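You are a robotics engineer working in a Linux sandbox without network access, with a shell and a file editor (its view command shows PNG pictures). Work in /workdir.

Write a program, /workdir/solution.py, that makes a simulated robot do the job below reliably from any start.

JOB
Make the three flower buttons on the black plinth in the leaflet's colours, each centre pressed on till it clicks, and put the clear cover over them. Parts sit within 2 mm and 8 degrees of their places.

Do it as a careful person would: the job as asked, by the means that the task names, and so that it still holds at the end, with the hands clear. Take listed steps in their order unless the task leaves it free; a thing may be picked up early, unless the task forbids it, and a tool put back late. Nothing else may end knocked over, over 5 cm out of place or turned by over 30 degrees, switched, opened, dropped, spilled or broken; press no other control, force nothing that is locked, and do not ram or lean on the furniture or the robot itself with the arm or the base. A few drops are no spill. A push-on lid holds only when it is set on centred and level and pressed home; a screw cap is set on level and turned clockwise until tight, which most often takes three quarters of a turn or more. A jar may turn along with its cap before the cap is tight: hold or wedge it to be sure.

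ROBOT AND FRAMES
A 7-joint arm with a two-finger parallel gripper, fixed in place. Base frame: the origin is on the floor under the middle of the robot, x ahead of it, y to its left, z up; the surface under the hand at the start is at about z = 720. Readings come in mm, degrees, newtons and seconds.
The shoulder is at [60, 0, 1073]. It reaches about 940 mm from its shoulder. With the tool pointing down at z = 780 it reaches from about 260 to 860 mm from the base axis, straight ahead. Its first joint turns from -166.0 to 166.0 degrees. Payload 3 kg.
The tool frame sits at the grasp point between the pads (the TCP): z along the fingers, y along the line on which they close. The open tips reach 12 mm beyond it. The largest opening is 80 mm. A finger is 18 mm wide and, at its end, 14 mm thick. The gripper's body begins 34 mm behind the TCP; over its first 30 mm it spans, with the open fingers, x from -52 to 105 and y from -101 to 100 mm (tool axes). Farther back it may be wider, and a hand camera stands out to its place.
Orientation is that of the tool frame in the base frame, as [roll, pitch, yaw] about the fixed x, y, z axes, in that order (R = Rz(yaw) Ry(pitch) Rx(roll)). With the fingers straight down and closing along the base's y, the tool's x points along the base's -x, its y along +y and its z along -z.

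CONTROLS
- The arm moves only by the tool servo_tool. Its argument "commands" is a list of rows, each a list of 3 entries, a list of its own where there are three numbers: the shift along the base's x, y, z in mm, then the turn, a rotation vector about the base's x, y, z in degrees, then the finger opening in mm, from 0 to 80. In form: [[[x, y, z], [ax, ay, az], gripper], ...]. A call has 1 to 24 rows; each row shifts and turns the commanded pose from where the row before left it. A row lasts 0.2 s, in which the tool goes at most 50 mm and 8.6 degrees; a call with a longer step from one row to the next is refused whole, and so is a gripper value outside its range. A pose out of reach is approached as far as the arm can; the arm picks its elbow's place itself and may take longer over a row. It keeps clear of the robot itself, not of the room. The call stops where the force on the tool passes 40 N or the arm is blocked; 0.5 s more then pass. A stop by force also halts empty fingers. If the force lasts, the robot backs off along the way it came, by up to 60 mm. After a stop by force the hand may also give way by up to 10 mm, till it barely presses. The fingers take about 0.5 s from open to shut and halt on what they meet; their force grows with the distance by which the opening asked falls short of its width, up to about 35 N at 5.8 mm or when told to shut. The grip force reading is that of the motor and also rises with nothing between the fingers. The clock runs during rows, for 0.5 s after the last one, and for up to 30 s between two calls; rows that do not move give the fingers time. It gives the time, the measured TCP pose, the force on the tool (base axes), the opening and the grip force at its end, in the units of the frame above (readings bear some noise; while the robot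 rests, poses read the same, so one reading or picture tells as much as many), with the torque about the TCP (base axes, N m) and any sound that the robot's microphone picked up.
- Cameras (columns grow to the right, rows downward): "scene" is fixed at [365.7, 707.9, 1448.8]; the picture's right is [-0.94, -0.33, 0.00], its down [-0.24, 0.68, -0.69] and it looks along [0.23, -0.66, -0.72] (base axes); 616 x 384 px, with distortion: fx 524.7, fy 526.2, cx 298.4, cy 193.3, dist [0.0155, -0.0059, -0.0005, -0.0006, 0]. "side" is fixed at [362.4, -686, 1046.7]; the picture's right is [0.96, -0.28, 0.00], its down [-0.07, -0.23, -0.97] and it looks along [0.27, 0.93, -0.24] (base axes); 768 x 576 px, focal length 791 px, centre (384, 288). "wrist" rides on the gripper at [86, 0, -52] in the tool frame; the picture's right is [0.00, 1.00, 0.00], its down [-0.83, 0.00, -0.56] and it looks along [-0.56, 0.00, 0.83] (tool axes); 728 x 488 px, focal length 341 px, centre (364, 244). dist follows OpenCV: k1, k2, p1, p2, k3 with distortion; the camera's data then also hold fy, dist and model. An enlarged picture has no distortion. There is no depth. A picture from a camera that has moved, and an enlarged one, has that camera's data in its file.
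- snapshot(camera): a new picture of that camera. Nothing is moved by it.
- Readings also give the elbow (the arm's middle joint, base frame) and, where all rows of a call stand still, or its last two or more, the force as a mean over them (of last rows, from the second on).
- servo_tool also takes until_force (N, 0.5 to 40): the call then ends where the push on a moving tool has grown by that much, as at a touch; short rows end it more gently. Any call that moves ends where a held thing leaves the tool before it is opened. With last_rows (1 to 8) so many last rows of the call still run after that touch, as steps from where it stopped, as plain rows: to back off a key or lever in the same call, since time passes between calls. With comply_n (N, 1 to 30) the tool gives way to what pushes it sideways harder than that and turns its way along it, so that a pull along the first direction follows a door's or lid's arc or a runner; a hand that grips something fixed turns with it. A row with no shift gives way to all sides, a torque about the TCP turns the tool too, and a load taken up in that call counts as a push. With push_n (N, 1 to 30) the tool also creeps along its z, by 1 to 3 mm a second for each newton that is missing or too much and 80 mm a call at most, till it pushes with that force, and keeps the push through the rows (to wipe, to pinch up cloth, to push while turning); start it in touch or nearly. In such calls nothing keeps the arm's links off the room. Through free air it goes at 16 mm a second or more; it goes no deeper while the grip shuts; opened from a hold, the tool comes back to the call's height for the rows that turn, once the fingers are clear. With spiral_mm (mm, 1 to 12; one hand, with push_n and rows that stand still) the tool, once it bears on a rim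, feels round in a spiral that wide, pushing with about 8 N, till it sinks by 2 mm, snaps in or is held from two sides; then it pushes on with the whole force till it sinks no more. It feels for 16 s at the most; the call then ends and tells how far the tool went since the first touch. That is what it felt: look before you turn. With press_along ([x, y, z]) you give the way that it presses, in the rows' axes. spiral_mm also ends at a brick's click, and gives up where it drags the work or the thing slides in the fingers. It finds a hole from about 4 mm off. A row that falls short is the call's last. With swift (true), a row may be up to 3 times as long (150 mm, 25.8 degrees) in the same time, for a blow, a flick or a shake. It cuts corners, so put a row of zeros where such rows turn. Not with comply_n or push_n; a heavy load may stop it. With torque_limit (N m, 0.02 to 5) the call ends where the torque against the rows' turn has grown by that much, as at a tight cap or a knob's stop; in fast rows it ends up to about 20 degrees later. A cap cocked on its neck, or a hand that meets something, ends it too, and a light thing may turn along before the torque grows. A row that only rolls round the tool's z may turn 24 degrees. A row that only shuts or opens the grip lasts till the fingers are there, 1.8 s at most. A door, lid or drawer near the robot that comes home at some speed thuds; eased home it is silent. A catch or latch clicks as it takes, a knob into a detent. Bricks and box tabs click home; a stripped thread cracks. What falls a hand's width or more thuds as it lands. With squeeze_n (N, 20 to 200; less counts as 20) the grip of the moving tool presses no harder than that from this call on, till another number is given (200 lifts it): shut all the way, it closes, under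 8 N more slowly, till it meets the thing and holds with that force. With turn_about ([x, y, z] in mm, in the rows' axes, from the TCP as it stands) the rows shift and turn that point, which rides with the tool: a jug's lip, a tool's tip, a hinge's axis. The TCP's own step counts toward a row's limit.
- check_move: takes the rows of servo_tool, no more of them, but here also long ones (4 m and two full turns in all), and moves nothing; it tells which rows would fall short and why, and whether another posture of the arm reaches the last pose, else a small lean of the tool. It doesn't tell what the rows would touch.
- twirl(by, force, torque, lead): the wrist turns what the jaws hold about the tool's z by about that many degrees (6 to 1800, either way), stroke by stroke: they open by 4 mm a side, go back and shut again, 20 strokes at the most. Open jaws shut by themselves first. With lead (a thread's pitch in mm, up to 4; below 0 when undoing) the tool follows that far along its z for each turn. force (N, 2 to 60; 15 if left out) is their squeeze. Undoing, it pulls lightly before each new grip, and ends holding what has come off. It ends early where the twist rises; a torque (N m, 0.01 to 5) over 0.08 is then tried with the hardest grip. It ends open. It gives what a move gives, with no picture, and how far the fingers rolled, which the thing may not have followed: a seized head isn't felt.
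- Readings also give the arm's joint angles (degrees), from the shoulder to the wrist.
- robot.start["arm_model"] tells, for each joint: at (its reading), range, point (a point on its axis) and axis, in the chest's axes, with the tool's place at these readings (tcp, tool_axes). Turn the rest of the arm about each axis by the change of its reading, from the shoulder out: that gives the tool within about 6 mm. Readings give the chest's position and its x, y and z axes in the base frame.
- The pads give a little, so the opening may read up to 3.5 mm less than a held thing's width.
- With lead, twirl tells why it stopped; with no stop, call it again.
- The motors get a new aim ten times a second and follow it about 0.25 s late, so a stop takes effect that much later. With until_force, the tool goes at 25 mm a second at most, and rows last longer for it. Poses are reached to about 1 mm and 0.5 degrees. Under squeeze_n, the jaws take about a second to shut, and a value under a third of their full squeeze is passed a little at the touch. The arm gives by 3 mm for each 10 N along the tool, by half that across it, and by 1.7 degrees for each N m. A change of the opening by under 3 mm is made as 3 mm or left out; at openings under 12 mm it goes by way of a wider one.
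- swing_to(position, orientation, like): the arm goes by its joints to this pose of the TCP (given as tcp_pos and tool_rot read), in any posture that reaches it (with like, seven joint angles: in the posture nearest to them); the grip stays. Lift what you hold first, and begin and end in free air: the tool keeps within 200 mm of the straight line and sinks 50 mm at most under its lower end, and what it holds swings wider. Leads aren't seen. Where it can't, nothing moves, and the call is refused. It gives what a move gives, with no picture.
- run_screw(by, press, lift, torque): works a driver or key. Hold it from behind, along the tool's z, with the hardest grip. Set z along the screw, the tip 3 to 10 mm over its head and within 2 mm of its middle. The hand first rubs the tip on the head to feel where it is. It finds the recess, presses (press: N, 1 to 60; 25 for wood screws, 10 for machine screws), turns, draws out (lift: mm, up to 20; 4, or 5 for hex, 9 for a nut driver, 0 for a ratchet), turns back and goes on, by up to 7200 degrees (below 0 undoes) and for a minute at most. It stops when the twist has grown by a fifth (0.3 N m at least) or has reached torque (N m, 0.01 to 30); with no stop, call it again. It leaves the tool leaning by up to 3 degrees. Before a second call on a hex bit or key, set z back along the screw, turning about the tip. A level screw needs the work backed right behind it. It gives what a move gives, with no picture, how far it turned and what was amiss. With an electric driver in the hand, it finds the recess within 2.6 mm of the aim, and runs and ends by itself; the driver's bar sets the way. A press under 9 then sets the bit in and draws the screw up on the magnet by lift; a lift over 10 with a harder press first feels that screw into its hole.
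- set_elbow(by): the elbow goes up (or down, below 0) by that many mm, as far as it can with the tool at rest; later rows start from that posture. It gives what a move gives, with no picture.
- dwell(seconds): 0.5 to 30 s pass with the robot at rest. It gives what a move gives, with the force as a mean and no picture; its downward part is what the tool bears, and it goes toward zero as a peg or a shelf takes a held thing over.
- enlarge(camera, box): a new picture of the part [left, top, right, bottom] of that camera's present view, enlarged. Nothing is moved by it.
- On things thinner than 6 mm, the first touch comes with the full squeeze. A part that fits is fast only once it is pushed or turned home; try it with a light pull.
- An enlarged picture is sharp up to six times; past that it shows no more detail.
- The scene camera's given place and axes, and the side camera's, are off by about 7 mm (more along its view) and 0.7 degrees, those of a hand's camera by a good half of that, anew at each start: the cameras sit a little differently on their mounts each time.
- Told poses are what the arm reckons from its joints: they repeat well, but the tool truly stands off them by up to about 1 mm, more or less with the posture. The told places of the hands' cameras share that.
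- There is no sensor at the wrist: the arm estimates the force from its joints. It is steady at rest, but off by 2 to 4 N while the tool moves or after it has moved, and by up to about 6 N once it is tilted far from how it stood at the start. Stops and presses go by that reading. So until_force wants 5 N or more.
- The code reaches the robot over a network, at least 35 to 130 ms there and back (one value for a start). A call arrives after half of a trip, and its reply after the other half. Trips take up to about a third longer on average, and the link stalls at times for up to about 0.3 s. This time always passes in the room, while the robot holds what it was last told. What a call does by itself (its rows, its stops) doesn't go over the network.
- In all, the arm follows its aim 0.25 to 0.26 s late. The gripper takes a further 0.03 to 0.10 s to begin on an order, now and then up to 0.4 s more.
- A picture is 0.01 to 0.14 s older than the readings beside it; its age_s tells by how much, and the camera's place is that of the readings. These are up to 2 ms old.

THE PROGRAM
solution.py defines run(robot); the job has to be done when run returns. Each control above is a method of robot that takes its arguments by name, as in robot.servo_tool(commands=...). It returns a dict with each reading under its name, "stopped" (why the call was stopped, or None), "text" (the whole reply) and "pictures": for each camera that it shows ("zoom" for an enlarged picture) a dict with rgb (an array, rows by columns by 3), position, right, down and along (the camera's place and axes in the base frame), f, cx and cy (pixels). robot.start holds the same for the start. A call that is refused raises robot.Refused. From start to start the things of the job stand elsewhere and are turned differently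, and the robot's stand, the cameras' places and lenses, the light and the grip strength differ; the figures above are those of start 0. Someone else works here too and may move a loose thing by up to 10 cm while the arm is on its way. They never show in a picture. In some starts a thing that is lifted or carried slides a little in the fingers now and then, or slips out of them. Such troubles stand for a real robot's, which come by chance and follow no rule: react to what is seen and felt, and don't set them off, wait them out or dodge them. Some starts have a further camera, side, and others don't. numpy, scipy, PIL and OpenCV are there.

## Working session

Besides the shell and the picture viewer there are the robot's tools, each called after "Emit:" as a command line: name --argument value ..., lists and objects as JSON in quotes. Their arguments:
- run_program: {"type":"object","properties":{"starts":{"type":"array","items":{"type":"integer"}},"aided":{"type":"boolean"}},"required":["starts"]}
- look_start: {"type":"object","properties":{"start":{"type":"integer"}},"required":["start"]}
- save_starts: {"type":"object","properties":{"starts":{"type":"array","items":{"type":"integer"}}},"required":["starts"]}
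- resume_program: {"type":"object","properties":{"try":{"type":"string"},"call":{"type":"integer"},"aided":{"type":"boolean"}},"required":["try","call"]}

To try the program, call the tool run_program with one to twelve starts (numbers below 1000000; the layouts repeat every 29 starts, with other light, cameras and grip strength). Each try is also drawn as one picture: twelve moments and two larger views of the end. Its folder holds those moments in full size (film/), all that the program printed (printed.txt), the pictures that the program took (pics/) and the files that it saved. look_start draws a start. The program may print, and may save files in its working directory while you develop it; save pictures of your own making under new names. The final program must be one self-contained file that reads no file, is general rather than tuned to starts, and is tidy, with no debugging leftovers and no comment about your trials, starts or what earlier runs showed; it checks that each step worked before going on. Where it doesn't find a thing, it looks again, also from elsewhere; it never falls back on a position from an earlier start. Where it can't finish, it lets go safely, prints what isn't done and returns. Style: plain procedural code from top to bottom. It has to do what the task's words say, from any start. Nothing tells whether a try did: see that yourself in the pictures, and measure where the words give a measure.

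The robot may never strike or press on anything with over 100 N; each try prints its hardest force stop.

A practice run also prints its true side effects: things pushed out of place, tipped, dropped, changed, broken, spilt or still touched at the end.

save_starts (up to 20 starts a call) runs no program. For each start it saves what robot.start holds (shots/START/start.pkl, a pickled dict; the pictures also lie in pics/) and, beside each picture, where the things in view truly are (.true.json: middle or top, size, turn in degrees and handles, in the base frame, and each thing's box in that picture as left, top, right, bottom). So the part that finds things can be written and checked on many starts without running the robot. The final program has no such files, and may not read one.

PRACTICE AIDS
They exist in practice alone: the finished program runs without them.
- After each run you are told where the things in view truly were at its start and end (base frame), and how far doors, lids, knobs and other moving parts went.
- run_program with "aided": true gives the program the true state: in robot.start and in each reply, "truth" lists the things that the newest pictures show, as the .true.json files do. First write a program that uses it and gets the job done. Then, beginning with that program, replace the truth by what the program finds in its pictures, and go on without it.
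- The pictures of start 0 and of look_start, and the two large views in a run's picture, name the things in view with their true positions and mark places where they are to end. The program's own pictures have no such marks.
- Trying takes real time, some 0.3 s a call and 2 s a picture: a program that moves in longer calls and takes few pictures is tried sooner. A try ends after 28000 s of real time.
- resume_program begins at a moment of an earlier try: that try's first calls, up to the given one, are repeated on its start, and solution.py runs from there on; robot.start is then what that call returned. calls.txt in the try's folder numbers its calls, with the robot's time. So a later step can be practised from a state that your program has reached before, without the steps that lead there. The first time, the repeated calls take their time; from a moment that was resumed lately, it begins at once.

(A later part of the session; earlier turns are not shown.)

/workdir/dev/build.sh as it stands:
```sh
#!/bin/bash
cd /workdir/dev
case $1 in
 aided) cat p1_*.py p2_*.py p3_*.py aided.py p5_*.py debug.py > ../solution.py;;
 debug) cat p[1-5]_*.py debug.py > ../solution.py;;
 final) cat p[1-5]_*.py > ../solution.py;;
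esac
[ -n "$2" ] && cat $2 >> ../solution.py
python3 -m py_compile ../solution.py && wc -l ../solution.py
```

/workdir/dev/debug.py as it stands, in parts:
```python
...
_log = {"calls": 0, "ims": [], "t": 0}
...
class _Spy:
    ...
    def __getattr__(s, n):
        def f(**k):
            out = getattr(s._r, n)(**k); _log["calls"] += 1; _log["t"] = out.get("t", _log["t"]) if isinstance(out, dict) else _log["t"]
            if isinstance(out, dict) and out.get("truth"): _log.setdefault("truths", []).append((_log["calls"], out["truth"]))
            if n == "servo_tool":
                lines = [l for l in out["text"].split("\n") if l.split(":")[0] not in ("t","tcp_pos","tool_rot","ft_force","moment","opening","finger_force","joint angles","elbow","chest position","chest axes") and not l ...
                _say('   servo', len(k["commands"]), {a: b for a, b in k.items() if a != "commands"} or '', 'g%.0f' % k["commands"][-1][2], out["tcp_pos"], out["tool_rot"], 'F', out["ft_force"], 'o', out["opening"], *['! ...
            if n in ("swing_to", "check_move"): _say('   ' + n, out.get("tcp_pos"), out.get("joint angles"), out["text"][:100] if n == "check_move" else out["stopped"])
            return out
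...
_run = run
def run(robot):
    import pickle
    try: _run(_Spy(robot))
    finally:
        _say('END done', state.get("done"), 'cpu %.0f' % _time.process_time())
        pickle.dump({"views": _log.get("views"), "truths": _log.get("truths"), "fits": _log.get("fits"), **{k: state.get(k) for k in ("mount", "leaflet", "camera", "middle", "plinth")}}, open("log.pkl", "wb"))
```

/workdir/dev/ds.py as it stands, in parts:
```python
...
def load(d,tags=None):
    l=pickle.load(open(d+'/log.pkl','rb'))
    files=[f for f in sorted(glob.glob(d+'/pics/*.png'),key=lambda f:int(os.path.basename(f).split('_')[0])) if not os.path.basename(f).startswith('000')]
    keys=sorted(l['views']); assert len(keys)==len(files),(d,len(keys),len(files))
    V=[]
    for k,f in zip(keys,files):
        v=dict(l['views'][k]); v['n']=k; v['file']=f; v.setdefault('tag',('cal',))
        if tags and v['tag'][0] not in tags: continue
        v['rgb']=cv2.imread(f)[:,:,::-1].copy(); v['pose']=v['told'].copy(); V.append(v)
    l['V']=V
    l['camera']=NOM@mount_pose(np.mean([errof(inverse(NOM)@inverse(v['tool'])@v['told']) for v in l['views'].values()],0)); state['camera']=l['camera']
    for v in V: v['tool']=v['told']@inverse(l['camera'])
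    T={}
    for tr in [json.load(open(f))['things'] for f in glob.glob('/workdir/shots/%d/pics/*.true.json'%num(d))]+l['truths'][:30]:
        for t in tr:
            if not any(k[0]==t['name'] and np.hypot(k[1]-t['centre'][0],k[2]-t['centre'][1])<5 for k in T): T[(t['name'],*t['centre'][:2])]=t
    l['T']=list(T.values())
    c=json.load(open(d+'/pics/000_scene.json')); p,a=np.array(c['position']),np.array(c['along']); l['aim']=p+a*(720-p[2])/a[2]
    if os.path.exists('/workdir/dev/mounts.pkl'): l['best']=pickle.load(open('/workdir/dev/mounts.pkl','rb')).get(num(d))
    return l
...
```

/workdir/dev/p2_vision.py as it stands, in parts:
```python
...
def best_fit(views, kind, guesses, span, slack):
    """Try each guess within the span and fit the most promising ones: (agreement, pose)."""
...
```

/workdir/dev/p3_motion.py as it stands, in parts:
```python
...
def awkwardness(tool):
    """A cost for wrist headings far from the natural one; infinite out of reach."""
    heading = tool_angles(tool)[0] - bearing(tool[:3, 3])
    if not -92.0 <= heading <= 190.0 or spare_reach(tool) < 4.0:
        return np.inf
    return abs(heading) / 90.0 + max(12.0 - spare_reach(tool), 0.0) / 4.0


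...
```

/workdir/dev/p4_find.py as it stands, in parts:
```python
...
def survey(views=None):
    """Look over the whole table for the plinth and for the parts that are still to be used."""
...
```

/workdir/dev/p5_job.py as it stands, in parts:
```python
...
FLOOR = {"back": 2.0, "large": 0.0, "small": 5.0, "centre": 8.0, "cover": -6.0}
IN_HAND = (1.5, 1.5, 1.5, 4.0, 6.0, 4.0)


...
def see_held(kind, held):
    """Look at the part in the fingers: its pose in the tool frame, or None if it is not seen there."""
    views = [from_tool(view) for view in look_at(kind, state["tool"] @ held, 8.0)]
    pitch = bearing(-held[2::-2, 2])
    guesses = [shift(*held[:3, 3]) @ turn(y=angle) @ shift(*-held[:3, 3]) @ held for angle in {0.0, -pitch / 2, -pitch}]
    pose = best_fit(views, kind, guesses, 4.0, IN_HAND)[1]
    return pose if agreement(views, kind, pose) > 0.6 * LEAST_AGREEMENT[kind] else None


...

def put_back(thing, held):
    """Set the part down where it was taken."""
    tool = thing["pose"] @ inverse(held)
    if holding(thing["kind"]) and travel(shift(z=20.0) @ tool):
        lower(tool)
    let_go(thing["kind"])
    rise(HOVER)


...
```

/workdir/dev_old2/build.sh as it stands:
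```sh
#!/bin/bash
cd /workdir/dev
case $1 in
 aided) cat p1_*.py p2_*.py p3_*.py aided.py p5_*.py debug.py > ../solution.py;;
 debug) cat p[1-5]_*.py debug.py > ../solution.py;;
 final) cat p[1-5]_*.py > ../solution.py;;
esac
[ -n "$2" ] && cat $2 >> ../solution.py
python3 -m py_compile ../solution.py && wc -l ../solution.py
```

Emit:
run_program --starts '[0]' --aided true

```text
start 0: the program ran to its end; ended at 488 s after 355 calls; force stops 0; side effects: none; picture: runs/025_start0/film.png
truly, at the start (base frame, mm): sample plinth middle [544.0, 162.0, 733.0], turned 0.0 degrees; button back middle [706.0, 70.0, 730.0], turned -160.0 degrees; large orange petal ring middle [598.0, 338.0, 742.0], turned -87.0 degrees; small white petal ring middle [678.0, 273.0, 742.0], turned -56.0 degrees; button back middle [639.0, 46.0, 730.0], turned 107.0 degrees; large pink petal ring middle [674.0, 342.0, 742.0], turned -70.0 degrees; small yellow petal ring middle [528.0, 265.0, 742.0], turned -39.0 degrees; button back middle [745.0, -133.0, 730.0], turned -66.0 degrees; large green petal ring middle [524.0, 334.0, 742.0], turned -53.0 degrees; small red petal ring middle [603.0, 269.0, 742.0], turned -22.0 degrees; clear cover middle [774.0, 109.0, 737.0], turned -86.0 degrees; button centre middle [782.0, -63.0, 725.0], turned -152.0 degrees; button centre middle [671.0, -112.0, 725.0], turned -86.0 degrees; button centre middle [825.0, -109.0, 725.0], turned -112.0 degrees; parts rail middle [665.0, -45.0, 729.0], turned 0.0 degrees; green sieve middle [580.0, -207.0, 734.0], turned -81.0 degrees
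truly, at the end (base frame, mm): sample plinth middle [544.0, 162.0, 733.0], turned 0.0 degrees; button back middle [544.0, 163.0, 751.0], turned -148.0 degrees; large orange petal ring middle [488.0, 161.0, 751.0], turned -72.0 degrees; small white petal ring middle [489.0, 162.0, 754.0], turned -36.0 degrees; button back middle [599.0, 163.0, 751.0], turned 90.0 degrees; large pink petal ring middle [544.0, 161.0, 751.0], turned -72.0 degrees; small yellow petal ring middle [545.0, 162.0, 754.0], turned -37.0 degrees; button back middle [488.0, 162.0, 751.0], turned -42.0 degrees; large green petal ring middle [599.0, 162.0, 751.0], turned -71.0 degrees; small red petal ring middle [599.0, 162.0, 754.0], turned -35.0 degrees; clear cover middle [543.0, 162.0, 757.0], turned -180.0 degrees; button centre middle [544.0, 163.0, 761.0], turned -133.0 degrees; button centre middle [599.0, 163.0, 761.0], turned -60.0 degrees; button centre middle [488.0, 162.0, 761.0], turned -134.0 degrees; peg board middle [600.0, 306.0, 733.0], turned -87.0 degrees; parts rail middle [665.0, -45.0, 729.0], turned 0.0 degrees
```

```bash
cd /workdir/runs/025_start0 && grep -v '   servo' log.txt | cut -c1-190 | awk 'NR<22 || /centre|cover|END/' | head -75; grep '!!' log.txt | cut -c1-220
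```

```text
[1 2s]    swing_to [447.6, -143.0, 990.3] [-28.1, -16.9, 7.9, 149.8, 3.2, 46.8, -5.0] None
[13 16s] mount [-2.9   1.06  0.67  0.17 -0.38  0.33] score 0.91
[13 16s] SURVEY plinth [543.53 162.41 747.04] yaw 0.3 tilt 0.3 False [('b', 639, 46), ('b', 746, -133), ('b', 706, 70), ('lo', 598, 340), ('lp', 673, 344), ('lg', 523, 336), ('sw', 677, 274)
[17 44s] label 0.15
[17 44s] agree check_plinth plinth 0.77 [543.32 162.15 747.8 ] yaw 0.1 tilt 0.4 | tool [-19.36   0.12  99.28] yaw -89.6 tilt 0.7 pic 15
[17 44s] agree check_plinth plinth 0.81 [543.32 162.15 747.8 ] yaw 0.1 tilt 0.4 | tool [  0.75 -61.54  99.34] yaw 126.0 tilt 0.3 pic 17
[19 47s] agree inspect back 0.94 [638.75  46.05 729.13] yaw 3.4 tilt 0.0 | tool [50.66 -0.21 85.07] yaw -179.4 tilt 0.3 pic 19
[19 47s] plan back [638.75  46.05 729.13] yaw 3.4 tilt 0.0 [7.5 0. ] gap 29.0 reach 211.2 clutter 0.0
[21 49s] agree pick back 0.98 [638.76  45.97 728.73] yaw -1.0 tilt 0.0 | tool [ 0.35 -0.06 45.74] yaw -171.6 tilt 0.1 pic 21
[25 55s] PICK back None [ 0.01 -0.47 13.37] yaw -171.3 tilt 0.3
[28 58s] PLACE back None 0 False in plinth [  95.28 -116.42  -18.38] yaw -1.1 tilt 0.4
[30 61s] agree inspect back 0.97 [ 744.49 -132.89  729.2 ] yaw -2.9 tilt 0.0 | tool [50.75 -0.62 85.29] yaw 172.7 tilt 0.3 pic 30
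[30 61s] plan back [ 744.49 -132.89  729.2 ] yaw -2.9 tilt 0.0 [352.5   0. ] gap 36.4 reach 97.3 clutter 0.1
[32 63s] agree pick back 0.97 [ 744.47 -132.77  729.33] yaw -4.6 tilt 0.0 | tool [ 0.15 -0.13 45.18] yaw 177.3 tilt 0.2 pic 32
[35 68s] PICK back None [-0.01  0.14 12.27] yaw 176.8 tilt 0.2
[38 72s] agree see_seat plinth 0.80 [542.61 162.48 747.54] yaw 0.3 tilt 0.4 | tool [-52.16 -16.45  41.82] yaw -163.1 tilt 0.2 pic 38
[39 72s] agree see_held back 0.97 [-0.07 -0.01 12.34] yaw 176.8 tilt 0.1 | tool [-0.07 -0.01 12.34] yaw 176.8 tilt 0.1 pic 39
[46 80s] INSERT back True off [0.34 0.05 0.69] F [ 0.6 -2.9  1.7]
[49 83s] agree sits_right back 0.98 [488.32 162.5  750.  ] yaw -4.2 tilt 0.1 | tool [-1.59 -0.47 44.53] yaw -158.8 tilt 0.4 pic 49
[49 83s] PLACE back None 0 True in plinth [-55.01   0.49   1.87] yaw -4.3 tilt 0.2
[51 86s] agree inspect back 0.92 [705.45  69.99 729.12] yaw 9.5 tilt 0.0 | tool [51.7  -0.34 85.37] yaw 176.2 tilt 0.4 pic 51
[228 320s] agree inspect centre 0.59 [ 824.51 -108.35  720.01] yaw -1.0 tilt 0.1 | tool [11.6   0.3  85.65] yaw 173.5 tilt 0.1 pic 228
[228 320s] plan centre [ 824.51 -108.35  720.01] yaw -1.0 tilt 0.1 [ 67.5 -10. ] gap 8.3 reach 29.3 clutter 0.0
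[230 324s] agree pick centre 0.60 [ 824.4  -108.32  720.24] yaw -1.8 tilt 0.1 | tool [ 7.08 -0.98 44.38] yaw -110.4 tilt 9.8 pic 230
[234 329s] PICK centre None [ 1.66  0.15 13.79] yaw -110.3 tilt 10.5
[239 334s] agree see_held centre 0.52 [ 1.43 -0.03 13.71] yaw -110.5 tilt 7.6 | tool [ 1.43 -0.03 13.71] yaw -110.5 tilt 7.6 pic 239
[250 345s] INSERT centre True off [ 1.05 -0.02 -0.36] F [-2.7 -0.7 12.9]
[253 349s] agree sits_right centre 0.70 [487.47 161.74 756.81] yaw 0.2 tilt 0.3 | tool [ 5.06  0.03 40.58] yaw -160.3 tilt 7.5 pic 253
[253 349s] PLACE centre None 0 True in plinth [-55.91  -0.27   8.67] yaw 0.1 tilt 0.3
[255 352s] agree inspect centre 0.60 [781.21 -63.52 719.93] yaw -7.6 tilt 0.0 | tool [50.49 -0.48 84.9 ] yaw -177.2 tilt 0.1 pic 255
[255 352s] plan centre [781.21 -63.52 719.93] yaw -7.6 tilt 0.0 [352.5   0. ] gap 13.2 reach 69.3 clutter 0.0
[257 354s] agree pick centre 0.67 [781.18 -63.39 720.2 ] yaw -9.3 tilt 0.0 | tool [-0.04  0.16 45.05] yaw -178.3 tilt 0.1 pic 257
[260 359s] PICK centre None [ 0.51  0.48 13.8 ] yaw -178.3 tilt 0.4
[265 363s] agree see_held centre 0.57 [-0.03 -0.09 13.09] yaw -178.3 tilt 4.3 | tool [-0.03 -0.09 13.09] yaw -178.3 tilt 4.3 pic 265
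[271 369s] INSERT centre True off [1.04 0.37 0.69] F [-4.4 -0.3 16.9]
[274 373s] agree sits_right centre 0.77 [543.82 162.66 756.1 ] yaw 0.0 tilt 0.3 | tool [-3.57 -0.07 38.9 ] yaw -168.2 tilt 5.2 pic 274
[274 373s] PLACE centre None 1 True in plinth [0.45 0.52 8.3 ] yaw -0.1 tilt 0.6
[276 376s] agree inspect centre 0.55 [ 670.49 -111.94  719.93] yaw -7.5 tilt 0.0 | tool [49.63  1.27 84.35] yaw 178.0 tilt 0.3 pic 276
[276 376s] plan centre [ 670.49 -111.94  719.93] yaw -7.5 tilt 0.0 [352.5   0. ] gap 37.3 reach 170.0 clutter 0.0
[278 378s] agree pick centre 0.61 [ 670.45 -112.19  719.81] yaw -5.4 tilt 0.0 | tool [ 0.24  0.26 46.11] yaw 177.7 tilt 0.3 pic 278
[282 384s] PICK centre None [ 0.04 -0.52 13.79] yaw 178.2 tilt 0.2
[287 388s] agree see_held centre 0.60 [-0.94  0.22 13.42] yaw 178.2 tilt 4.4 | tool [-0.94  0.22 13.42] yaw 178.2 tilt 4.4 pic 287
[298 399s] INSERT centre True off [0.95 0.53 0.48] F [-5.2 -2.7 14.2]
[301 402s] agree sits_right centre 0.71 [598.68 163.1  755.74] yaw 0.3 tilt 0.3 | tool [-3.61 -0.36 39.6 ] yaw -162.2 tilt 4.7 pic 301
[301 402s] PLACE centre None 2 True in plinth [55.31  0.83  8.27] yaw 0.1 tilt 0.1
[303 405s] agree inspect cover 0.73 [773.15 108.83 752.66] yaw 94.5 tilt 0.5 | tool [ 49.94   0.38 131.13] yaw 93.8 tilt 0.6 pic 303
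[303 405s] plan cover [773.15 108.83 752.66] yaw 94.5 tilt 0.5 None None
[303 405s] plan cover [768.16 108.44 752.66] yaw 94.5 tilt 0.5 None None
[303 405s] plan cover [763.18 108.05 752.66] yaw 94.5 tilt 0.5 None None
[303 405s] plan cover [758.19 107.66 752.66] yaw 94.5 tilt 0.5 None None
[303 405s] plan cover [753.21 107.27 752.66] yaw 94.5 tilt 0.5 [94.45  0.  ] gap -9.9 reach 96.3 clutter 0.0
[305 407s] agree draw_nearer cover 0.39 [773.15 108.83 752.66] yaw 94.5 tilt 0.5 | tool [-0.28 -0.17 44.8 ] yaw 89.6 tilt 0.4 pic 305
[309 414s] PICK cover None None
[311 416s] agree inspect cover 0.42 [752.46 108.23 752.41] yaw 96.2 tilt 0.5 | tool [ 42.42  -1.13 131.03] yaw 91.6 tilt 0.7 pic 311
[311 416s] plan cover [752.46 108.23 752.41] yaw 96.2 tilt 0.5 [96.19  0.  ] gap 5.0 reach 96.5 clutter 0.0
[313 420s] agree pick cover 0.67 [753.72 110.31 752.84] yaw 94.5 tilt 0.5 | tool [-13.64  -1.61  33.57] yaw -178.1 tilt 0.3 pic 313
[317 425s] PICK cover None [-12.56   0.08   2.12] yaw 180.0 tilt 0.9
[321 431s] PLACE cover None 1 False in plinth [210.25 -52.33   6.37] yaw 94.4 tilt 0.9
[337 466s] agree inspect cover 0.56 [675.73 109.27 754.23] yaw 52.9 tilt 0.5 | tool [ 51.5    0.38 128.68] yaw 136.5 tilt 0.7 pic 337
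[337 466s] plan cover [675.73 109.27 754.23] yaw 52.9 tilt 0.5 [52.9  0. ] gap 3.2 reach 179.2 clutter 0.0
[339 469s] agree pick cover 0.51 [677.11 109.45 753.98] yaw 52.9 tilt 0.2 | tool [-12.77  -1.41  34.95] yaw -179.9 tilt 0.2 pic 339
[344 475s] PICK cover None [-11.45  -0.01   2.08] yaw -179.9 tilt 0.6
[348 479s] agree see_held cover 0.52 [-12.87   0.15   2.92] yaw -179.9 tilt 2.2 | tool [-12.87   0.15   2.92] yaw -179.9 tilt 2.2 pic 348
[351 483s] INSERT cover True off [ 1.   -0.58  0.83] F [ 2.  -0.9  1.1]
[354 486s] agree sits_right cover 0.47 [543.43 161.06 776.15] yaw 0.3 tilt 0.8 | tool [-13.87  -1.48  35.04] yaw 180.0 tilt 2.1 pic 354
[354 486s] PLACE cover None 1 True in plinth [-0.07 -1.06 28.35] yaw 0.2 tilt 0.5
[355 488s] END done 13 cpu 75
[2 3s]    servo 4  g80 [447.8, -142.9, 990.2] [180.0, 0.1, 162.3] F [-1.2, -1.0, 1.0] o 80.0 !! mean force: [-1.29, -0.89, 0.85]
[4 6s]    servo 9  g80 [468.7, 35.2, 989.9] [179.9, -0.3, -175.8] F [-0.8, -2.2, 0.0] o 80.0 !! mean force: [-0.67, -1.82, -0.23]
[6 8s]    servo 9  g80 [413.5, 222.2, 990.0] [-179.8, 0.1, -151.7] F [-2.0, -0.2, 0.3] o 80.0 !! mean force: [-1.83, 0.02, 0.56]
[8 10s]    servo 10  g80 [629.5, 283.5, 959.0] [-180.0, -0.2, -155.9] F [-1.0, -0.5, -1.5] o 80.0 !! mean force: [-0.73, -0.69, -1.38]
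[10 13s]    servo 10  g80 [688.4, 52.2, 960.4] [-179.9, 0.1, -175.3] F [-0.3, -0.1, 0.1] o 80.0 !! mean force: [-0.34, -0.05, -0.08]
[12 16s]    servo 10  g80 [664.0, -187.3, 960.0] [179.7, 0.2, 163.9] F [-0.7, 0.2, -0.5] o 80.0 !! mean force: [-0.66, -0.12, -0.35]
[14 39s]    servo 18  g80 [543.7, 142.7, 847.2] [-179.8, -0.3, -89.5] F [-0.4, -1.8, 0.9] o 80.0 !! mean force: [-0.32, -1.4, 0.68]
[16 44s]    servo 23  g80 [593.6, 198.5, 846.9] [180.0, 0.0, 126.2] F [-1.1, -1.0, 0.2] o 80.0 !! mean force: [-1.21, -0.76, 0.06]
[18 47s]    servo 11  g80 [688.7, 49.6, 814.4] [179.8, 0.2, -175.9] F [-0.3, -0.9, 0.5] o 80.0 !! mean force: [-0.25, -1.19, 0.29]
[20 49s]    servo 5  g15 [639.5, 46.3, 774.6] [179.9, 0.0, -172.6] F [-1.7, -0.3, 0.4] o 15.1 !! mean force: [-1.52, -0.53, 0.12]
[24 54s]    servo 3  g0 [638.7, 46.5, 742.1] [-179.7, 0.0, -172.3] F [-1.2, -1.2, 0.0] o 6.1 !! mean force: [-1.03, -1.33, 0.07]
[26 56s]    servo 3  g0 [638.2, 46.7, 804.3] [-179.8, 0.0, -172.3] F [-1.7, -1.4, -1.2] o 0.0 !! stopped in row 3: the held thing left the tool; the commanded pose is now the measured one
[27 57s]    servo 3  g14 [638.4, 46.8, 804.4] [-179.7, 0.0, -172.3] F [-1.6, -1.6, -0.2] o 14.1 !! mean force: [-1.33, -1.52, -0.18]
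[29 61s]    servo 11  g80 [794.9, -141.4, 814.3] [179.9, -0.3, 169.8] F [-1.4, -0.9, 0.9] o 79.8 !! mean force: [-1.21, -1.09, 0.93]
[31 63s]    servo 5  g15 [744.5, -132.8, 774.6] [180.0, 0.2, 172.7] F [-0.1, -0.9, 0.9] o 14.7 !! mean force: [0.06, -1.02, 0.75]
[34 66s]    servo 3  g0 [744.4, -132.9, 741.6] [-180.0, 0.2, 172.2] F [0.2, -0.1, 0.4] o 6.1 !! mean force: [0.17, 0.01, 0.18]
[37 72s]    servo 15  g0 [488.3, 162.6, 789.8] [179.9, -0.5, -162.8] F [-2.4, -0.4, 0.6] o 6.1 !! mean force: [-2.25, -0.38, 0.56]
[47 81s]    servo 3  g14 [487.7, 162.4, 762.8] [-180.0, -0.5, -163.0] F [-1.1, -1.1, 1.1] o 14.1 !! mean force: [-0.89, -1.32, 1.11]
[48 83s]    servo 6  g14 [487.0, 162.6, 794.4] [-180.0, -0.5, -163.0] F [-1.0, -0.2, -0.3] o 14.1 !! mean force: [-0.87, -0.35, -0.23]
[50 86s]    servo 12  g80 [756.6, 75.2, 814.6] [179.7, 0.3, -174.3] F [-1.5, -1.6, 0.2] o 80.0 !! mean force: [-0.9, -1.59, 0.41]
[52 88s]    servo 5  g15 [705.5, 70.1, 774.8] [-179.8, -0.1, -172.4] F [-1.2, -0.6, 0.3] o 14.7 !! mean force: [-0.85, -0.61, 0.14]
[55 91s]    servo 3  g0 [705.9, 70.0, 742.3] [-179.7, -0.1, -172.4] F [-0.5, -1.1, 0.2] o 6.1 !! mean force: [-0.46, -1.1, 0.07]
[58 96s]    servo 9  g0 [544.0, 162.6, 789.3] [179.7, -0.3, -159.4] F [-1.3, -1.0, -0.2] o 6.1 !! mean force: [-1.02, -0.53, -0.24]
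[63 100s]    servo 3  g14 [543.0, 162.1, 763.3] [-179.8, -0.8, -159.0] F [-0.7, 0.0, 1.0] o 14.1 !! mean force: [-0.73, -0.02, 1.21]
[64 102s]    servo 6  g14 [542.4, 162.5, 794.7] [-179.8, -0.8, -159.0] F [-0.7, -1.4, 1.3] o 14.1 !! mean force: [-0.96, -1.29, 1.41]
[66 106s]    servo 15  g80 [457.4, -201.6, 960.5] [179.9, -0.3, 176.7] F [-1.1, -1.2, -0.4] o 80.0 !! mean force: [-1.27, -1.49, -0.39]
[68 108s]    servo 9  g80 [430.0, -4.9, 959.7] [-180.0, 0.4, 169.0] F [-0.9, -0.2, 0.9] o 80.0 !! mean force: [-0.97, 0.13, 0.81]
[70 111s]    servo 11  g80 [422.3, 267.0, 959.6] [180.0, -0.3, -167.8] F [-0.3, -1.0, 0.7] o 80.0 !! mean force: [-0.45, -0.5, 0.32]
[72 113s]    servo 10  g80 [613.4, 357.6, 930.4] [-179.9, 0.1, -164.6] F [-0.7, -0.4, 0.6] o 80.0 !! mean force: [-0.57, -0.3, 0.57]
[74 116s]    servo 10  g80 [700.9, 165.4, 929.7] [179.9, 0.1, -156.9] F [-2.0, -0.7, -0.9] o 80.0 !! mean force: [-1.64, -0.64, -0.82]
[76 119s]    servo 10  g80 [718.2, -47.2, 929.3] [-179.9, -0.1, 166.6] F [-0.1, -0.7, 1.0] o 80.0 !! mean force: [-0.25, -0.92, 0.65]
[78 121s]    servo 10  g80 [659.7, -261.6, 930.0] [179.9, 0.0, 173.3] F [-1.4, -0.2, -0.4] o 80.0 !! mean force: [-1.36, -0.7, -0.26]
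[80 140s]    servo 19  g80 [744.5, 277.3, 815.2] [-180.0, 0.2, -159.6] F [-1.0, -0.4, -0.2] o 80.0 !! mean force: [-0.77, -0.08, -0.28]
[82 145s]    servo 19  g80 [448.8, -144.2, 989.9] [-179.9, -0.2, 162.6] F [-1.0, 0.4, 0.1] o 80.0 !! mean force: [-1.32, -0.04, 0.09]
[84 147s]    servo 9  g80 [468.5, 35.1, 989.8] [179.9, -0.1, -175.9] F [-1.8, -1.5, 0.2] o 80.0 !! mean force: [-1.82, -0.82, 0.35]
[86 150s]    servo 9  g80 [413.9, 223.5, 989.9] [-179.9, 0.4, -151.9] F [0.2, -0.9, -0.3] o 80.0 !! mean force: [0.07, -0.46, -0.28]
[88 152s]    servo 10  g80 [628.8, 283.5, 958.8] [179.8, -0.2, -155.8] F [-0.4, -1.6, -0.2] o 80.0 !! mean force: [-0.25, -1.4, 0.04]
[90 155s]    servo 10  g80 [688.0, 51.7, 961.1] [-179.8, 0.1, -175.5] F [-0.6, -0.6, 0.7] o 80.0 !! mean force: [-0.45, -1.13, 0.61]
[92 157s]    servo 10  g80 [664.4, -187.0, 959.3] [-180.0, -0.1, 164.1] F [-0.6, -0.9, 0.3] o 80.0 !! mean force: [-0.54, -1.23, 0.15]
[94 174s]    servo 11  g80 [678.9, 42.3, 814.0] [-179.9, -0.1, -176.3] F [-0.7, 0.0, 1.0] o 80.0 !! mean force: [-0.62, 0.01, 0.93]
[96 177s]    servo 10  g15 [621.4, 32.8, 773.4] [179.6, 29.9, -142.6] F [-0.6, 0.1, 1.1] o 15.1 !! mean force: [-0.56, -0.22, 0.9]
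[100 182s]    servo 3  g0 [621.5, 33.8, 741.3] [179.7, 29.9, -142.8] F [-0.6, 0.3, 0.1] o 5.7 !! mean force: [-0.88, 0.37, -0.11]
[103 187s]    servo 9  g0 [598.9, 163.4, 790.5] [-178.9, -7.7, -166.0] F [-0.2, 0.1, 0.0] o 5.7 !! mean force: [-0.15, 0.28, -0.23]
[108 191s]    servo 3  g14 [599.7, 162.8, 763.4] [180.0, -7.3, -165.4] F [-1.1, -0.1, 1.5] o 13.7 !! mean force: [-1.35, -0.01, 1.67]
[109 192s]    servo 6  g14 [599.4, 162.5, 795.9] [180.0, -7.3, -165.4] F [-1.8, -1.2, 0.9] o 13.7 !! mean force: [-1.8, -1.16, 0.93]
[111 195s]    servo 9  g80 [641.6, 364.9, 826.8] [179.7, 0.0, -150.5] F [-1.3, 0.3, 0.5] o 79.8 !! mean force: [-1.24, 0.61, 0.71]
[113 197s]    servo 5  g50 [596.8, 340.7, 782.4] [-179.7, -0.1, -140.8] F [0.2, -1.3, -0.2] o 49.8 !! mean force: [0.27, -1.28, -0.22]
[116 200s]    servo 3  g0 [597.2, 340.3, 751.4] [179.8, 0.0, -140.8] F [-1.1, -0.7, -1.0] o 38.4 !! mean force: [-1.01, -0.63, -1.09]
[119 205s]    servo 9  g0 [488.4, 162.9, 792.2] [179.3, -0.2, -126.2] F [-0.7, -0.7, 1.0] o 38.4 !! mean force: [-0.69, -0.63, 0.92]
[125 209s]    servo 3  g47 [485.7, 161.9, 762.5] [-179.7, 0.1, -126.3] F [-1.0, -0.5, 1.6] o 46.4 !! mean force: [-0.98, -0.45, 1.62]
[126 211s]    servo 6  g47 [485.7, 161.9, 794.0] [-179.7, 0.1, -126.3] F [-1.1, -1.5, 0.7] o 46.4 !! mean force: [-1.17, -1.44, 0.68]
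[128 214s]    servo 12  g80 [716.7, 366.2, 827.7] [-180.0, 0.2, -152.9] F [-1.2, 0.1, 0.3] o 80.0 !! mean force: [-1.01, 0.33, 0.38]
[130 216s]    servo 5  g50 [672.8, 342.2, 782.5] [-179.8, -0.1, -160.0] F [-1.4, -0.4, -0.6] o 50.0 !! mean force: [-1.54, -0.3, -0.28]
[133 220s]    servo 3  g0 [673.3, 342.7, 751.1] [179.8, -0.1, -159.9] F [-0.2, -0.4, 2.8] o 38.4 !! mean force: [-0.63, -0.31, 1.95]
[136 224s]    servo 10  g0 [543.7, 161.2, 791.3] [179.7, -0.2, -162.2] F [-0.6, -0.4, 1.0] o 38.4 !! mean force: [-0.82, -0.71, 0.85]
[145 232s]    servo 3  g47 [542.1, 161.3, 759.9] [-179.5, -0.1, -162.1] F [-0.9, 0.2, 1.3] o 46.4 !! mean force: [-0.56, 0.44, 1.24]
[146 234s]    servo 6  g47 [541.8, 161.3, 792.4] [-179.5, -0.1, -162.1] F [-1.2, 0.1, 0.8] o 46.4 !! mean force: [-1.28, 0.06, 0.66]
[148 236s]    servo 9  g80 [565.1, 362.9, 826.9] [-180.0, 0.2, -147.1] F [-0.4, -0.7, 0.2] o 80.0 !! mean force: [-0.21, -0.35, 0.15]
[150 238s]    servo 5  g50 [523.4, 334.0, 782.3] [-179.9, 0.0, -143.1] F [-0.6, -0.8, 0.5] o 50.0 !! mean force: [-0.61, -0.71, 0.41]
[154 242s]    servo 3  g0 [524.4, 334.8, 750.6] [-179.9, 0.0, -143.1] F [-0.8, -0.6, 1.0] o 38.4 !! mean force: [-0.98, -0.77, 0.92]
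[157 247s]    servo 9  g0 [600.2, 161.4, 790.2] [179.9, 0.2, -162.0] F [-0.2, -0.5, -0.6] o 38.4 !! mean force: [-0.28, -0.42, -0.46]
[168 256s]    servo 3  g47 [598.2, 161.5, 760.7] [-179.7, 0.0, -161.5] F [-0.2, 0.5, 0.4] o 46.4 !! mean force: [-0.02, 0.36, 0.38]
[169 258s]    servo 6  g47 [597.7, 161.7, 792.3] [-179.7, 0.0, -161.5] F [-1.5, 0.8, -0.9] o 46.4 !! mean force: [-1.63, 0.66, -0.77]
[171 261s]    servo 9  g80 [723.3, 292.8, 828.5] [-179.8, -0.2, -158.0] F [-1.7, -1.1, 0.5] o 80.0 !! mean force: [-0.99, -0.71, 0.85]
[173 262s]    servo 5  g38 [676.9, 272.8, 784.0] [179.9, -0.1, -146.1] F [-1.4, -1.9, 1.8] o 38.0 !! mean force: [-1.19, -1.33, 1.39]
[176 266s]    servo 3  g0 [676.8, 273.0, 752.6] [-180.0, 0.3, -146.1] F [0.9, -0.2, 0.8] o 27.1 !! mean force: [0.71, -0.03, 0.75]
[179 270s]    servo 10  g0 [488.7, 161.6, 793.1] [179.5, 0.2, -126.0] F [-1.2, 0.6, -0.8] o 27.1 !! mean force: [-1.28, 0.41, -0.89]
[186 276s]    servo 3  g35 [488.9, 162.0, 765.8] [-179.8, -0.3, -125.6] F [-1.5, -0.5, 0.3] o 35.1 !! mean force: [-1.57, -0.57, 0.08]
[187 277s]    servo 6  g35 [488.2, 162.0, 798.1] [-179.8, -0.3, -125.6] F [-0.5, -0.7, -0.9] o 35.1 !! mean force: [-0.53, -0.71, -0.62]
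[189 280s]    servo 8  g80 [571.7, 288.3, 827.1] [179.9, 0.4, -153.1] F [-1.8, -1.2, 0.8] o 80.0 !! mean force: [-1.51, -0.96, 0.62]
[191 281s]    servo 5  g38 [526.2, 266.4, 783.4] [-179.9, -0.1, -165.0] F [-0.8, -0.4, 1.1] o 38.0 !! mean force: [-0.86, -0.46, 0.82]
[196 287s]    servo 3  g0 [526.6, 266.0, 752.0] [179.6, -0.1, -164.5] F [-1.6, -0.3, 0.2] o 27.1 !! mean force: [-1.72, -0.45, 0.18]
[199 291s]    servo 6  g0 [542.9, 162.7, 791.6] [179.8, 0.0, -161.5] F [-1.2, 0.4, 0.0] o 27.1 !! mean force: [-1.22, 0.3, 0.07]
[206 296s]    servo 3  g35 [541.7, 163.2, 765.9] [180.0, -0.9, -162.5] F [-0.9, 0.2, 2.3] o 35.1 !! mean force: [-0.82, 0.03, 2.17]
[207 298s]    servo 6  g35 [541.9, 163.1, 797.7] [180.0, -0.7, -162.4] F [-0.9, 0.2, 0.3] o 35.1 !! mean force: [-1.11, 0.11, 0.49]
[209 300s]    servo 8  g80 [647.4, 290.4, 827.4] [180.0, -0.2, -155.7] F [-2.1, -1.5, -0.9] o 80.0 !! mean force: [-1.65, -1.17, -0.83]
[211 302s]    servo 5  g38 [600.7, 271.0, 783.3] [-179.9, 0.2, -147.7] F [-1.7, -0.8, 0.8] o 37.8 !! mean force: [-1.7, -0.66, 0.69]
[215 306s]    servo 3  g0 [602.2, 270.9, 751.5] [179.5, -0.2, -147.6] F [-1.1, -1.0, 1.5] o 27.1 !! mean force: [-0.9, -0.99, 1.42]
[218 310s]    servo 7  g0 [598.2, 162.4, 790.3] [179.5, -0.5, -162.0] F [-0.8, -1.4, 1.3] o 27.1 !! mean force: [-1.06, -1.37, 1.26]
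[224 314s]    servo 3  g35 [597.9, 164.2, 765.7] [-179.2, -1.0, -161.6] F [-1.9, -0.1, 1.0] o 35.1 !! mean force: [-1.9, -0.18, 1.05]
[225 316s]    servo 6  g35 [597.7, 164.0, 797.8] [-179.2, -1.0, -161.6] F [-1.6, -0.7, 0.2] o 35.1 !! mean force: [-1.68, -0.8, 0.29]
[227 320s]    servo 14  g80 [836.0, -110.2, 805.6] [-179.9, 0.0, 172.5] F [-1.9, 1.3, 0.1] o 80.0 !! mean force: [-1.66, 0.91, 0.43]
[229 324s]    servo 16  g22 [823.4, -108.6, 765.1] [-180.0, 9.8, -112.5] F [-0.9, -0.3, 0.2] o 21.6 !! mean force: [-0.89, -0.58, -0.26]
[233 328s]    servo 3  g0 [824.2, -109.2, 734.1] [-180.0, 10.5, -112.5] F [-1.1, -0.3, 0.4] o 13.9 !! mean force: [-1.02, -0.36, 0.41]
[236 334s]    servo 16  g0 [487.7, 161.7, 794.0] [179.8, 9.8, -160.8] F [-1.9, -1.4, 0.2] o 13.7 !! mean force: [-2.13, -1.39, 0.33]
[248 344s]    servo 1  g0 [487.4, 161.8, 770.3] [179.9, 7.7, -160.3] F [-1.2, -0.5, 5.5] o 13.7 !! heard: snap
[251 347s]    servo 3  g22 [487.8, 162.1, 769.7] [179.9, 7.9, -160.3] F [-1.4, 0.5, 0.3] o 21.6 !! mean force: [-1.56, 0.47, 0.48]
[252 349s]    servo 6  g22 [487.3, 161.4, 797.4] [179.9, 7.4, -160.3] F [-1.3, -0.6, 0.9] o 21.6 !! mean force: [-1.36, -0.62, 1.02]
[254 352s]    servo 15  g80 [831.6, -67.2, 804.6] [179.9, 0.1, 175.2] F [-1.1, -0.5, 0.0] o 79.6 !! mean force: [-0.93, -0.78, -0.01]
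[256 354s]    servo 5  g22 [781.3, -63.5, 765.0] [180.0, 0.1, 172.4] F [-1.8, -0.8, 1.2] o 22.1 !! mean force: [-1.58, -0.87, 0.59]
[259 358s]    servo 3  g0 [781.7, -63.9, 734.0] [-179.8, -0.3, 172.4] F [-1.0, -0.5, 1.0] o 13.9 !! mean force: [-1.07, -0.39, 1.24]
[262 363s]    servo 13  g0 [544.1, 162.3, 794.9] [-179.9, -0.5, -168.2] F [-1.3, -0.6, 1.5] o 13.9 !! mean force: [-1.5, -0.72, 1.55]
[268 367s]    servo 1  g0 [544.6, 162.9, 770.0] [179.6, -4.6, -168.2] F [-1.2, 1.2, 6.4] o 13.9 !! heard: snap
[272 371s]    servo 3  g22 [545.0, 162.9, 770.2] [179.6, -4.5, -168.1] F [-1.2, 0.1, 1.0] o 21.8 !! mean force: [-1.24, 0.32, 1.29]
[273 373s]    servo 6  g22 [544.0, 162.4, 795.1] [179.7, -5.0, -168.1] F [-1.2, -0.3, 0.7] o 21.8 !! mean force: [-1.36, -0.2, 0.65]
[275 376s]    servo 13  g80 [718.7, -121.4, 804.4] [180.0, 0.3, 170.4] F [-1.2, -0.4, 1.1] o 79.6 !! mean force: [-0.82, -0.5, 1.05]
[277 378s]    servo 5  g22 [670.9, -111.9, 766.1] [-179.8, -0.2, 172.3] F [-1.4, -1.5, 0.1] o 22.1 !! mean force: [-1.04, -1.51, -0.36]
[281 383s]    servo 3  g0 [670.6, -111.7, 733.6] [179.9, -0.2, 172.8] F [-1.6, -0.8, -0.3] o 13.9 !! mean force: [-1.49, -1.04, -0.31]
[284 388s]    servo 12  g0 [599.5, 163.1, 794.5] [179.7, -0.3, -162.0] F [-1.8, -0.4, 0.0] o 13.9 !! mean force: [-1.54, -0.29, -0.03]
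[296 397s]    servo 1  g0 [599.4, 163.4, 769.8] [-179.6, -4.9, -161.7] F [-4.2, -2.7, 8.7] o 13.9 !! heard: snap
[299 400s]    servo 3  g22 [599.6, 163.5, 769.0] [-179.6, -4.7, -161.7] F [-1.7, -0.8, 0.5] o 21.8 !! mean force: [-1.68, -0.89, 0.77]
[300 402s]    servo 6  g22 [598.7, 163.5, 795.4] [180.0, -4.9, -162.0] F [-2.5, -0.6, -0.2] o 21.8 !! mean force: [-2.47, -0.6, -0.08]
[302 405s]    servo 11  g80 [823.2, 115.8, 883.7] [180.0, -0.2, -171.7] F [-1.5, 0.0, -0.3] o 80.0 !! mean force: [-1.34, -0.13, 0.13]
[304 407s]    servo 6  g80 [772.6, 109.1, 797.5] [-179.8, 0.1, -175.9] F [-2.5, -0.6, 0.8] o 80.0 !! mean force: [-2.51, -0.57, 0.37]
[307 410s]    servo 10 {'until_force': 6.0} g80 [773.5, 108.8, 765.9] [180.0, 0.1, -175.4] F [-1.5, -1.1, 0.5] o 80.0 !! stopped in row 7: the force on the tool changed by as much as was asked; the commanded pose now lie
[310 416s]    servo 6  g80 [794.4, 114.2, 883.6] [179.6, 0.1, -172.1] F [-0.4, -0.6, -0.2] o 80.0 !! mean force: [-0.24, -0.75, 0.05]
[312 420s]    servo 15  g70 [754.3, 96.4, 786.2] [-179.8, -0.1, -83.6] F [-1.6, -0.4, 0.0] o 69.9 !! mean force: [-1.59, -0.31, 0.0]
[316 424s]    servo 3  g0 [754.8, 97.8, 755.0] [179.7, -0.2, -85.5] F [-1.8, -0.4, -0.1] o 56.7 !! mean force: [-1.63, -0.52, 0.0]
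[319 428s]    servo 16  g0 [619.7, 136.0, 819.2] [179.4, 0.3, -142.8] F [-1.1, -1.1, 0.8] o 0.0 !! stopped in row 8: the held thing left the tool; the commanded pose is now the measured one
[320 430s]    servo 3  g64 [619.8, 135.9, 819.0] [179.4, 0.3, -142.9] F [-0.9, -1.3, 0.6] o 63.8 !! mean force: [-1.01, -1.32, 0.56]
[322 435s]    servo 15  g80 [457.8, -201.1, 960.5] [179.9, -0.1, 176.5] F [-0.7, -0.7, 0.9] o 79.8 !! mean force: [-1.09, -0.98, 0.87]
[324 437s]    servo 9  g80 [429.6, -5.6, 959.7] [180.0, 0.1, 169.3] F [-1.9, -0.4, 0.2] o 79.8 !! mean force: [-1.83, 0.05, 0.1]
[326 440s]    servo 11  g80 [422.7, 267.5, 960.3] [179.8, 0.1, -167.7] F [-2.1, -0.1, -0.3] o 79.8 !! mean force: [-1.76, 0.26, -0.31]
[328 442s]    servo 10  g80 [613.2, 357.9, 929.9] [-179.7, -0.2, -164.7] F [-1.8, -1.6, 0.1] o 79.8 !! mean force: [-1.33, -1.46, -0.04]
[330 445s]    servo 10  g80 [700.5, 165.1, 929.8] [-179.9, 0.2, -156.7] F [-2.2, -0.7, 0.9] o 79.8 !! mean force: [-1.98, -0.81, 0.74]
[332 448s]    servo 10  g80 [718.9, -47.0, 930.3] [179.9, 0.0, 166.4] F [-0.9, -0.4, -0.4] o 79.8 !! mean force: [-0.92, -0.79, -0.31]
[334 450s]    servo 10  g80 [658.8, -262.4, 930.7] [179.8, 0.1, 172.9] F [-1.7, -0.6, -0.4] o 79.8 !! mean force: [-1.59, -0.98, -0.42]
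[336 466s]    servo 15  g80 [726.3, 118.0, 882.9] [-179.7, 0.0, -170.6] F [-0.4, -0.6, 0.0] o 79.8 !! mean force: [-0.24, -0.2, -0.03]
[338 469s]    servo 9  g70 [668.5, 99.7, 788.9] [179.9, -0.1, -126.9] F [-1.6, -0.2, 1.3] o 69.9 !! mean force: [-1.42, -0.13, 1.11]
[343 474s]    servo 3  g0 [670.2, 100.3, 756.0] [-179.9, 0.3, -127.0] F [-0.8, -0.2, 1.0] o 56.7 !! mean force: [-0.54, -0.2, -0.19]
[346 479s]    servo 11  g0 [532.7, 162.6, 814.1] [-179.8, 0.2, -179.6] F [-1.2, -1.1, 0.1] o 56.7 !! mean force: [-1.11, -0.88, -0.03]
[352 484s]    servo 3  g64 [530.5, 161.6, 779.9] [178.2, -0.9, -179.7] F [-0.5, -0.1, 0.9] o 63.6 !! mean force: [-0.14, -0.37, 0.98]
[353 486s]    servo 6  g64 [530.3, 161.6, 811.5] [178.2, -0.9, -179.7] F [-1.8, -0.6, 0.0] o 63.6 !! mean force: [-2.01, -0.85, 0.2]
[355 488s]    servo 7  g80 [497.7, 152.0, 940.0] [179.8, 0.0, -163.4] F [-1.0, -1.2, 0.0] o 79.6 !! mean force: [-1.3, -1.21, 0.44]
```

View /workdir/runs/025_start0/film.png

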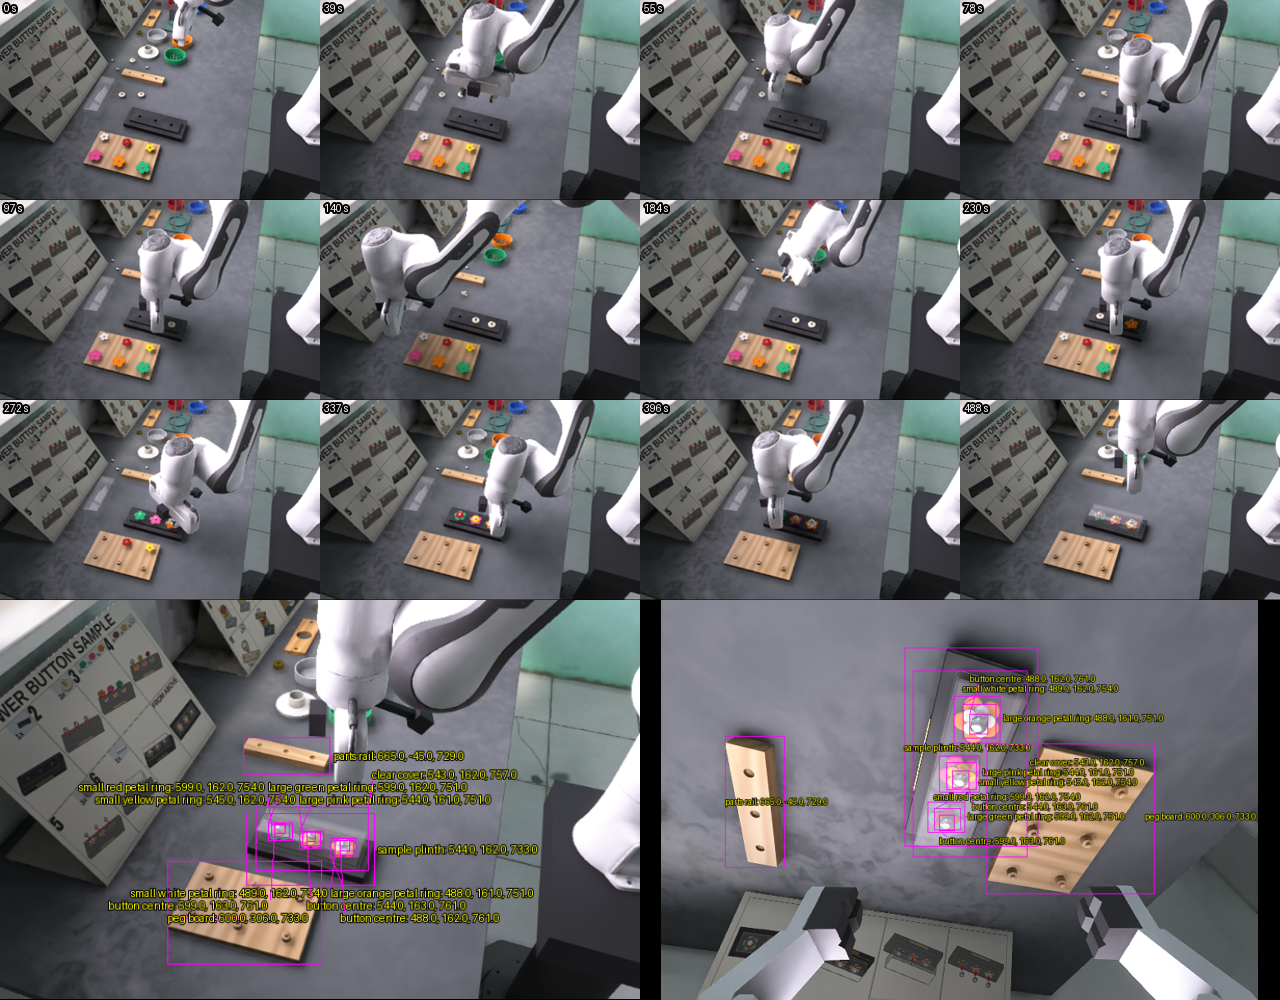

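```bash
cd /workdir/dev && cat > ed.py <<'E'
def sub(f,a,b,n=1):
    f='/workdir/dev/'+f; s=open(f).read(); assert a in s,(f,a); open(f,'w').write(s.replace(a,b,n))
def func(f,name,new):
    import re
    f='/workdir/dev/'+f; s=open(f).read(); m=re.search(r'^def %s\(.*?(?=^\S|\Z)'%name,s,re.S|re.M); assert m,name
    body=m.group(0); tail=body[len(body.rstrip('\n')):]
    open(f,'w').write(s[:m.start()]+new.strip('\n')+tail+s[m.end():] if new else s[:m.start()]+s[m.end():])
E
python3 - <<'E'
exec(open('/workdir/dev/ed.py').read())
sub('debug.py','"chest position","chest axes")','"chest position","chest axes","mean force")')
sub('debug.py','''    try: _run(_Spy(robot))
''','''    try:
        spy = _Spy(robot); _run(spy)
        if robot.start.get("truth"): _log["end"] = spy.snapshot(camera="scene").get("truth", []) + spy.snapshot(camera="wrist").get("truth", [])
''')
sub('debug.py','"fits": _log.get("fits"),','"fits": _log.get("fits"), "end": _log.get("end"),')
sub('p5_job.py','IN_HAND = (1.5, 1.5, 1.5, 4.0, 6.0, 4.0)\n','''IN_HAND = {"back": (1.5, 0.5, 1.5, 1.0, 6.0, 1.0), "large": (2.0, 0.5, 2.0, 2.0, 5.0, 2.0), "small": (2.0, 0.5, 2.0, 2.0, 5.0, 2.0),
           "centre": (1.0, 0.5, 0.5, 0.3, 0.5, 0.3), "cover": (2.0, 0.3, 1.0, 0.2, 2.0, 0.2)}
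''')
sub('p5_job.py','best_fit(views, kind, guesses, 4.0, IN_HAND)','best_fit(views, kind, guesses if kind == "back" else [held], 4.0, IN_HAND[kind])')
sub('p5_job.py','''    put_back(thing, held)
    return False
''','''    put_back(thing, held)
    survey()
    return False
''')
E
cat > sm.py <<'E'
# compact summary of runs: sm.py 026 [more prefixes]
import sys,glob,re,pickle,numpy as np,os
def wrapped(a,p): return (a+p/2)%p-p/2
for pre in sys.argv[1:]:
  for d in sorted(glob.glob('/workdir/runs/%s*'%pre),key=lambda d:int(d.split('start')[1])):
    L=open(d+'/log.txt').read().split('\n'); n=int(d.split('start')[1]); ev=[]
    for l in L:
        m=re.match(r'\[(\d+) (\d+)s\] +(.*)',l)
        if not m: continue
        c,t,r=m.groups()
        if r.startswith('END'): end=r[4:]+' t'+t
        elif 'left the tool' in r: ev.append(c+':SLIP')
        elif r.startswith('SURVEY') and int(c)>25: ev.append(c+':surv')
        elif r.startswith('PICK') and r.endswith('None'): ev.append(c+':pick-'+r.split()[1])
        elif r.startswith('INSERT') and 'False' in r: ev.append(c+':ins-'+r.split()[1])
        elif r.startswith('PLACE') and 'False' in r: ev.append(c+':place-'+r.split()[1])
        elif 'out of reach' in r: ev.append(c+':REACH')
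        elif '!! stopped' in r and 'as much as was asked' not in r: ev.append(c+':STOP')
        elif '!! heard' in r and 'heard: snap' not in r: ev.append(c+':'+r.split('heard:')[1][:14].strip())
        elif r.startswith('agree draw_nearer'): ev.append(c+':draw')
        elif r.startswith('NOTE'): ev.append(c+':'+r.split()[1])
    s=''
    E=pickle.load(open(d+'/log.pkl','rb')).get('end')
    if E:
        E={(t['name'],*t['centre']):t for t in E}.values(); P=[t for t in E if 'plinth' in t['name']][0]; a=np.radians(P['yaw']); R=np.array([[np.cos(a),np.sin(a)],[-np.sin(a),np.cos(a)]]); bad=[]; k=0; worst=0
        for t in E:
            nm=t['name']; xy=R@(np.array(t['centre'][:2])-P['centre'][:2]); z=t['centre'][2]; y=t['yaw']-P['yaw']
            if 'petal' in nm:
                x={'orange':-55,'white':-55,'pink':0,'yellow':0,'green':55,'red':55}[nm.split()[1]]; ye=abs(wrapped(y-36*('small' in nm),72)); zz=754 if 'small' in nm else 751
            elif 'button' in nm: x=55*np.clip(round(xy[0]/55),-1,1); ye=0; zz=761 if 'centre' in nm else 751
            elif 'cover' in nm: x=0; ye=abs(wrapped(y,180)); zz=757.5
            else: continue
            k+=1; worst=max(worst,ye)
            if np.hypot(xy[0]-x,xy[1])>2.3 or ye>6 or abs(z-zz)>1.1 or t.get('tilt',0)>5: bad.append('%s(%.0f,%.0f,%.0f y%.0f t%s)'%(nm.replace(' petal ring','').replace('button ',''),xy[0]-x,xy[1],z-zz,ye,t.get('tilt')))
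        s=('OK%d y%.0f'%(k,worst) if not bad else 'BAD '+' '.join(bad[:3])+' +%d'%max(len(bad)-3,0))
    print('%s L%d %s snaps%d %s |'%(os.path.basename(d),n%29,end,sum('heard: snap' in l for l in L),s),' '.join(ev[:24]))
E
./build.sh debug
```

```text
1444 ../solution.py
```

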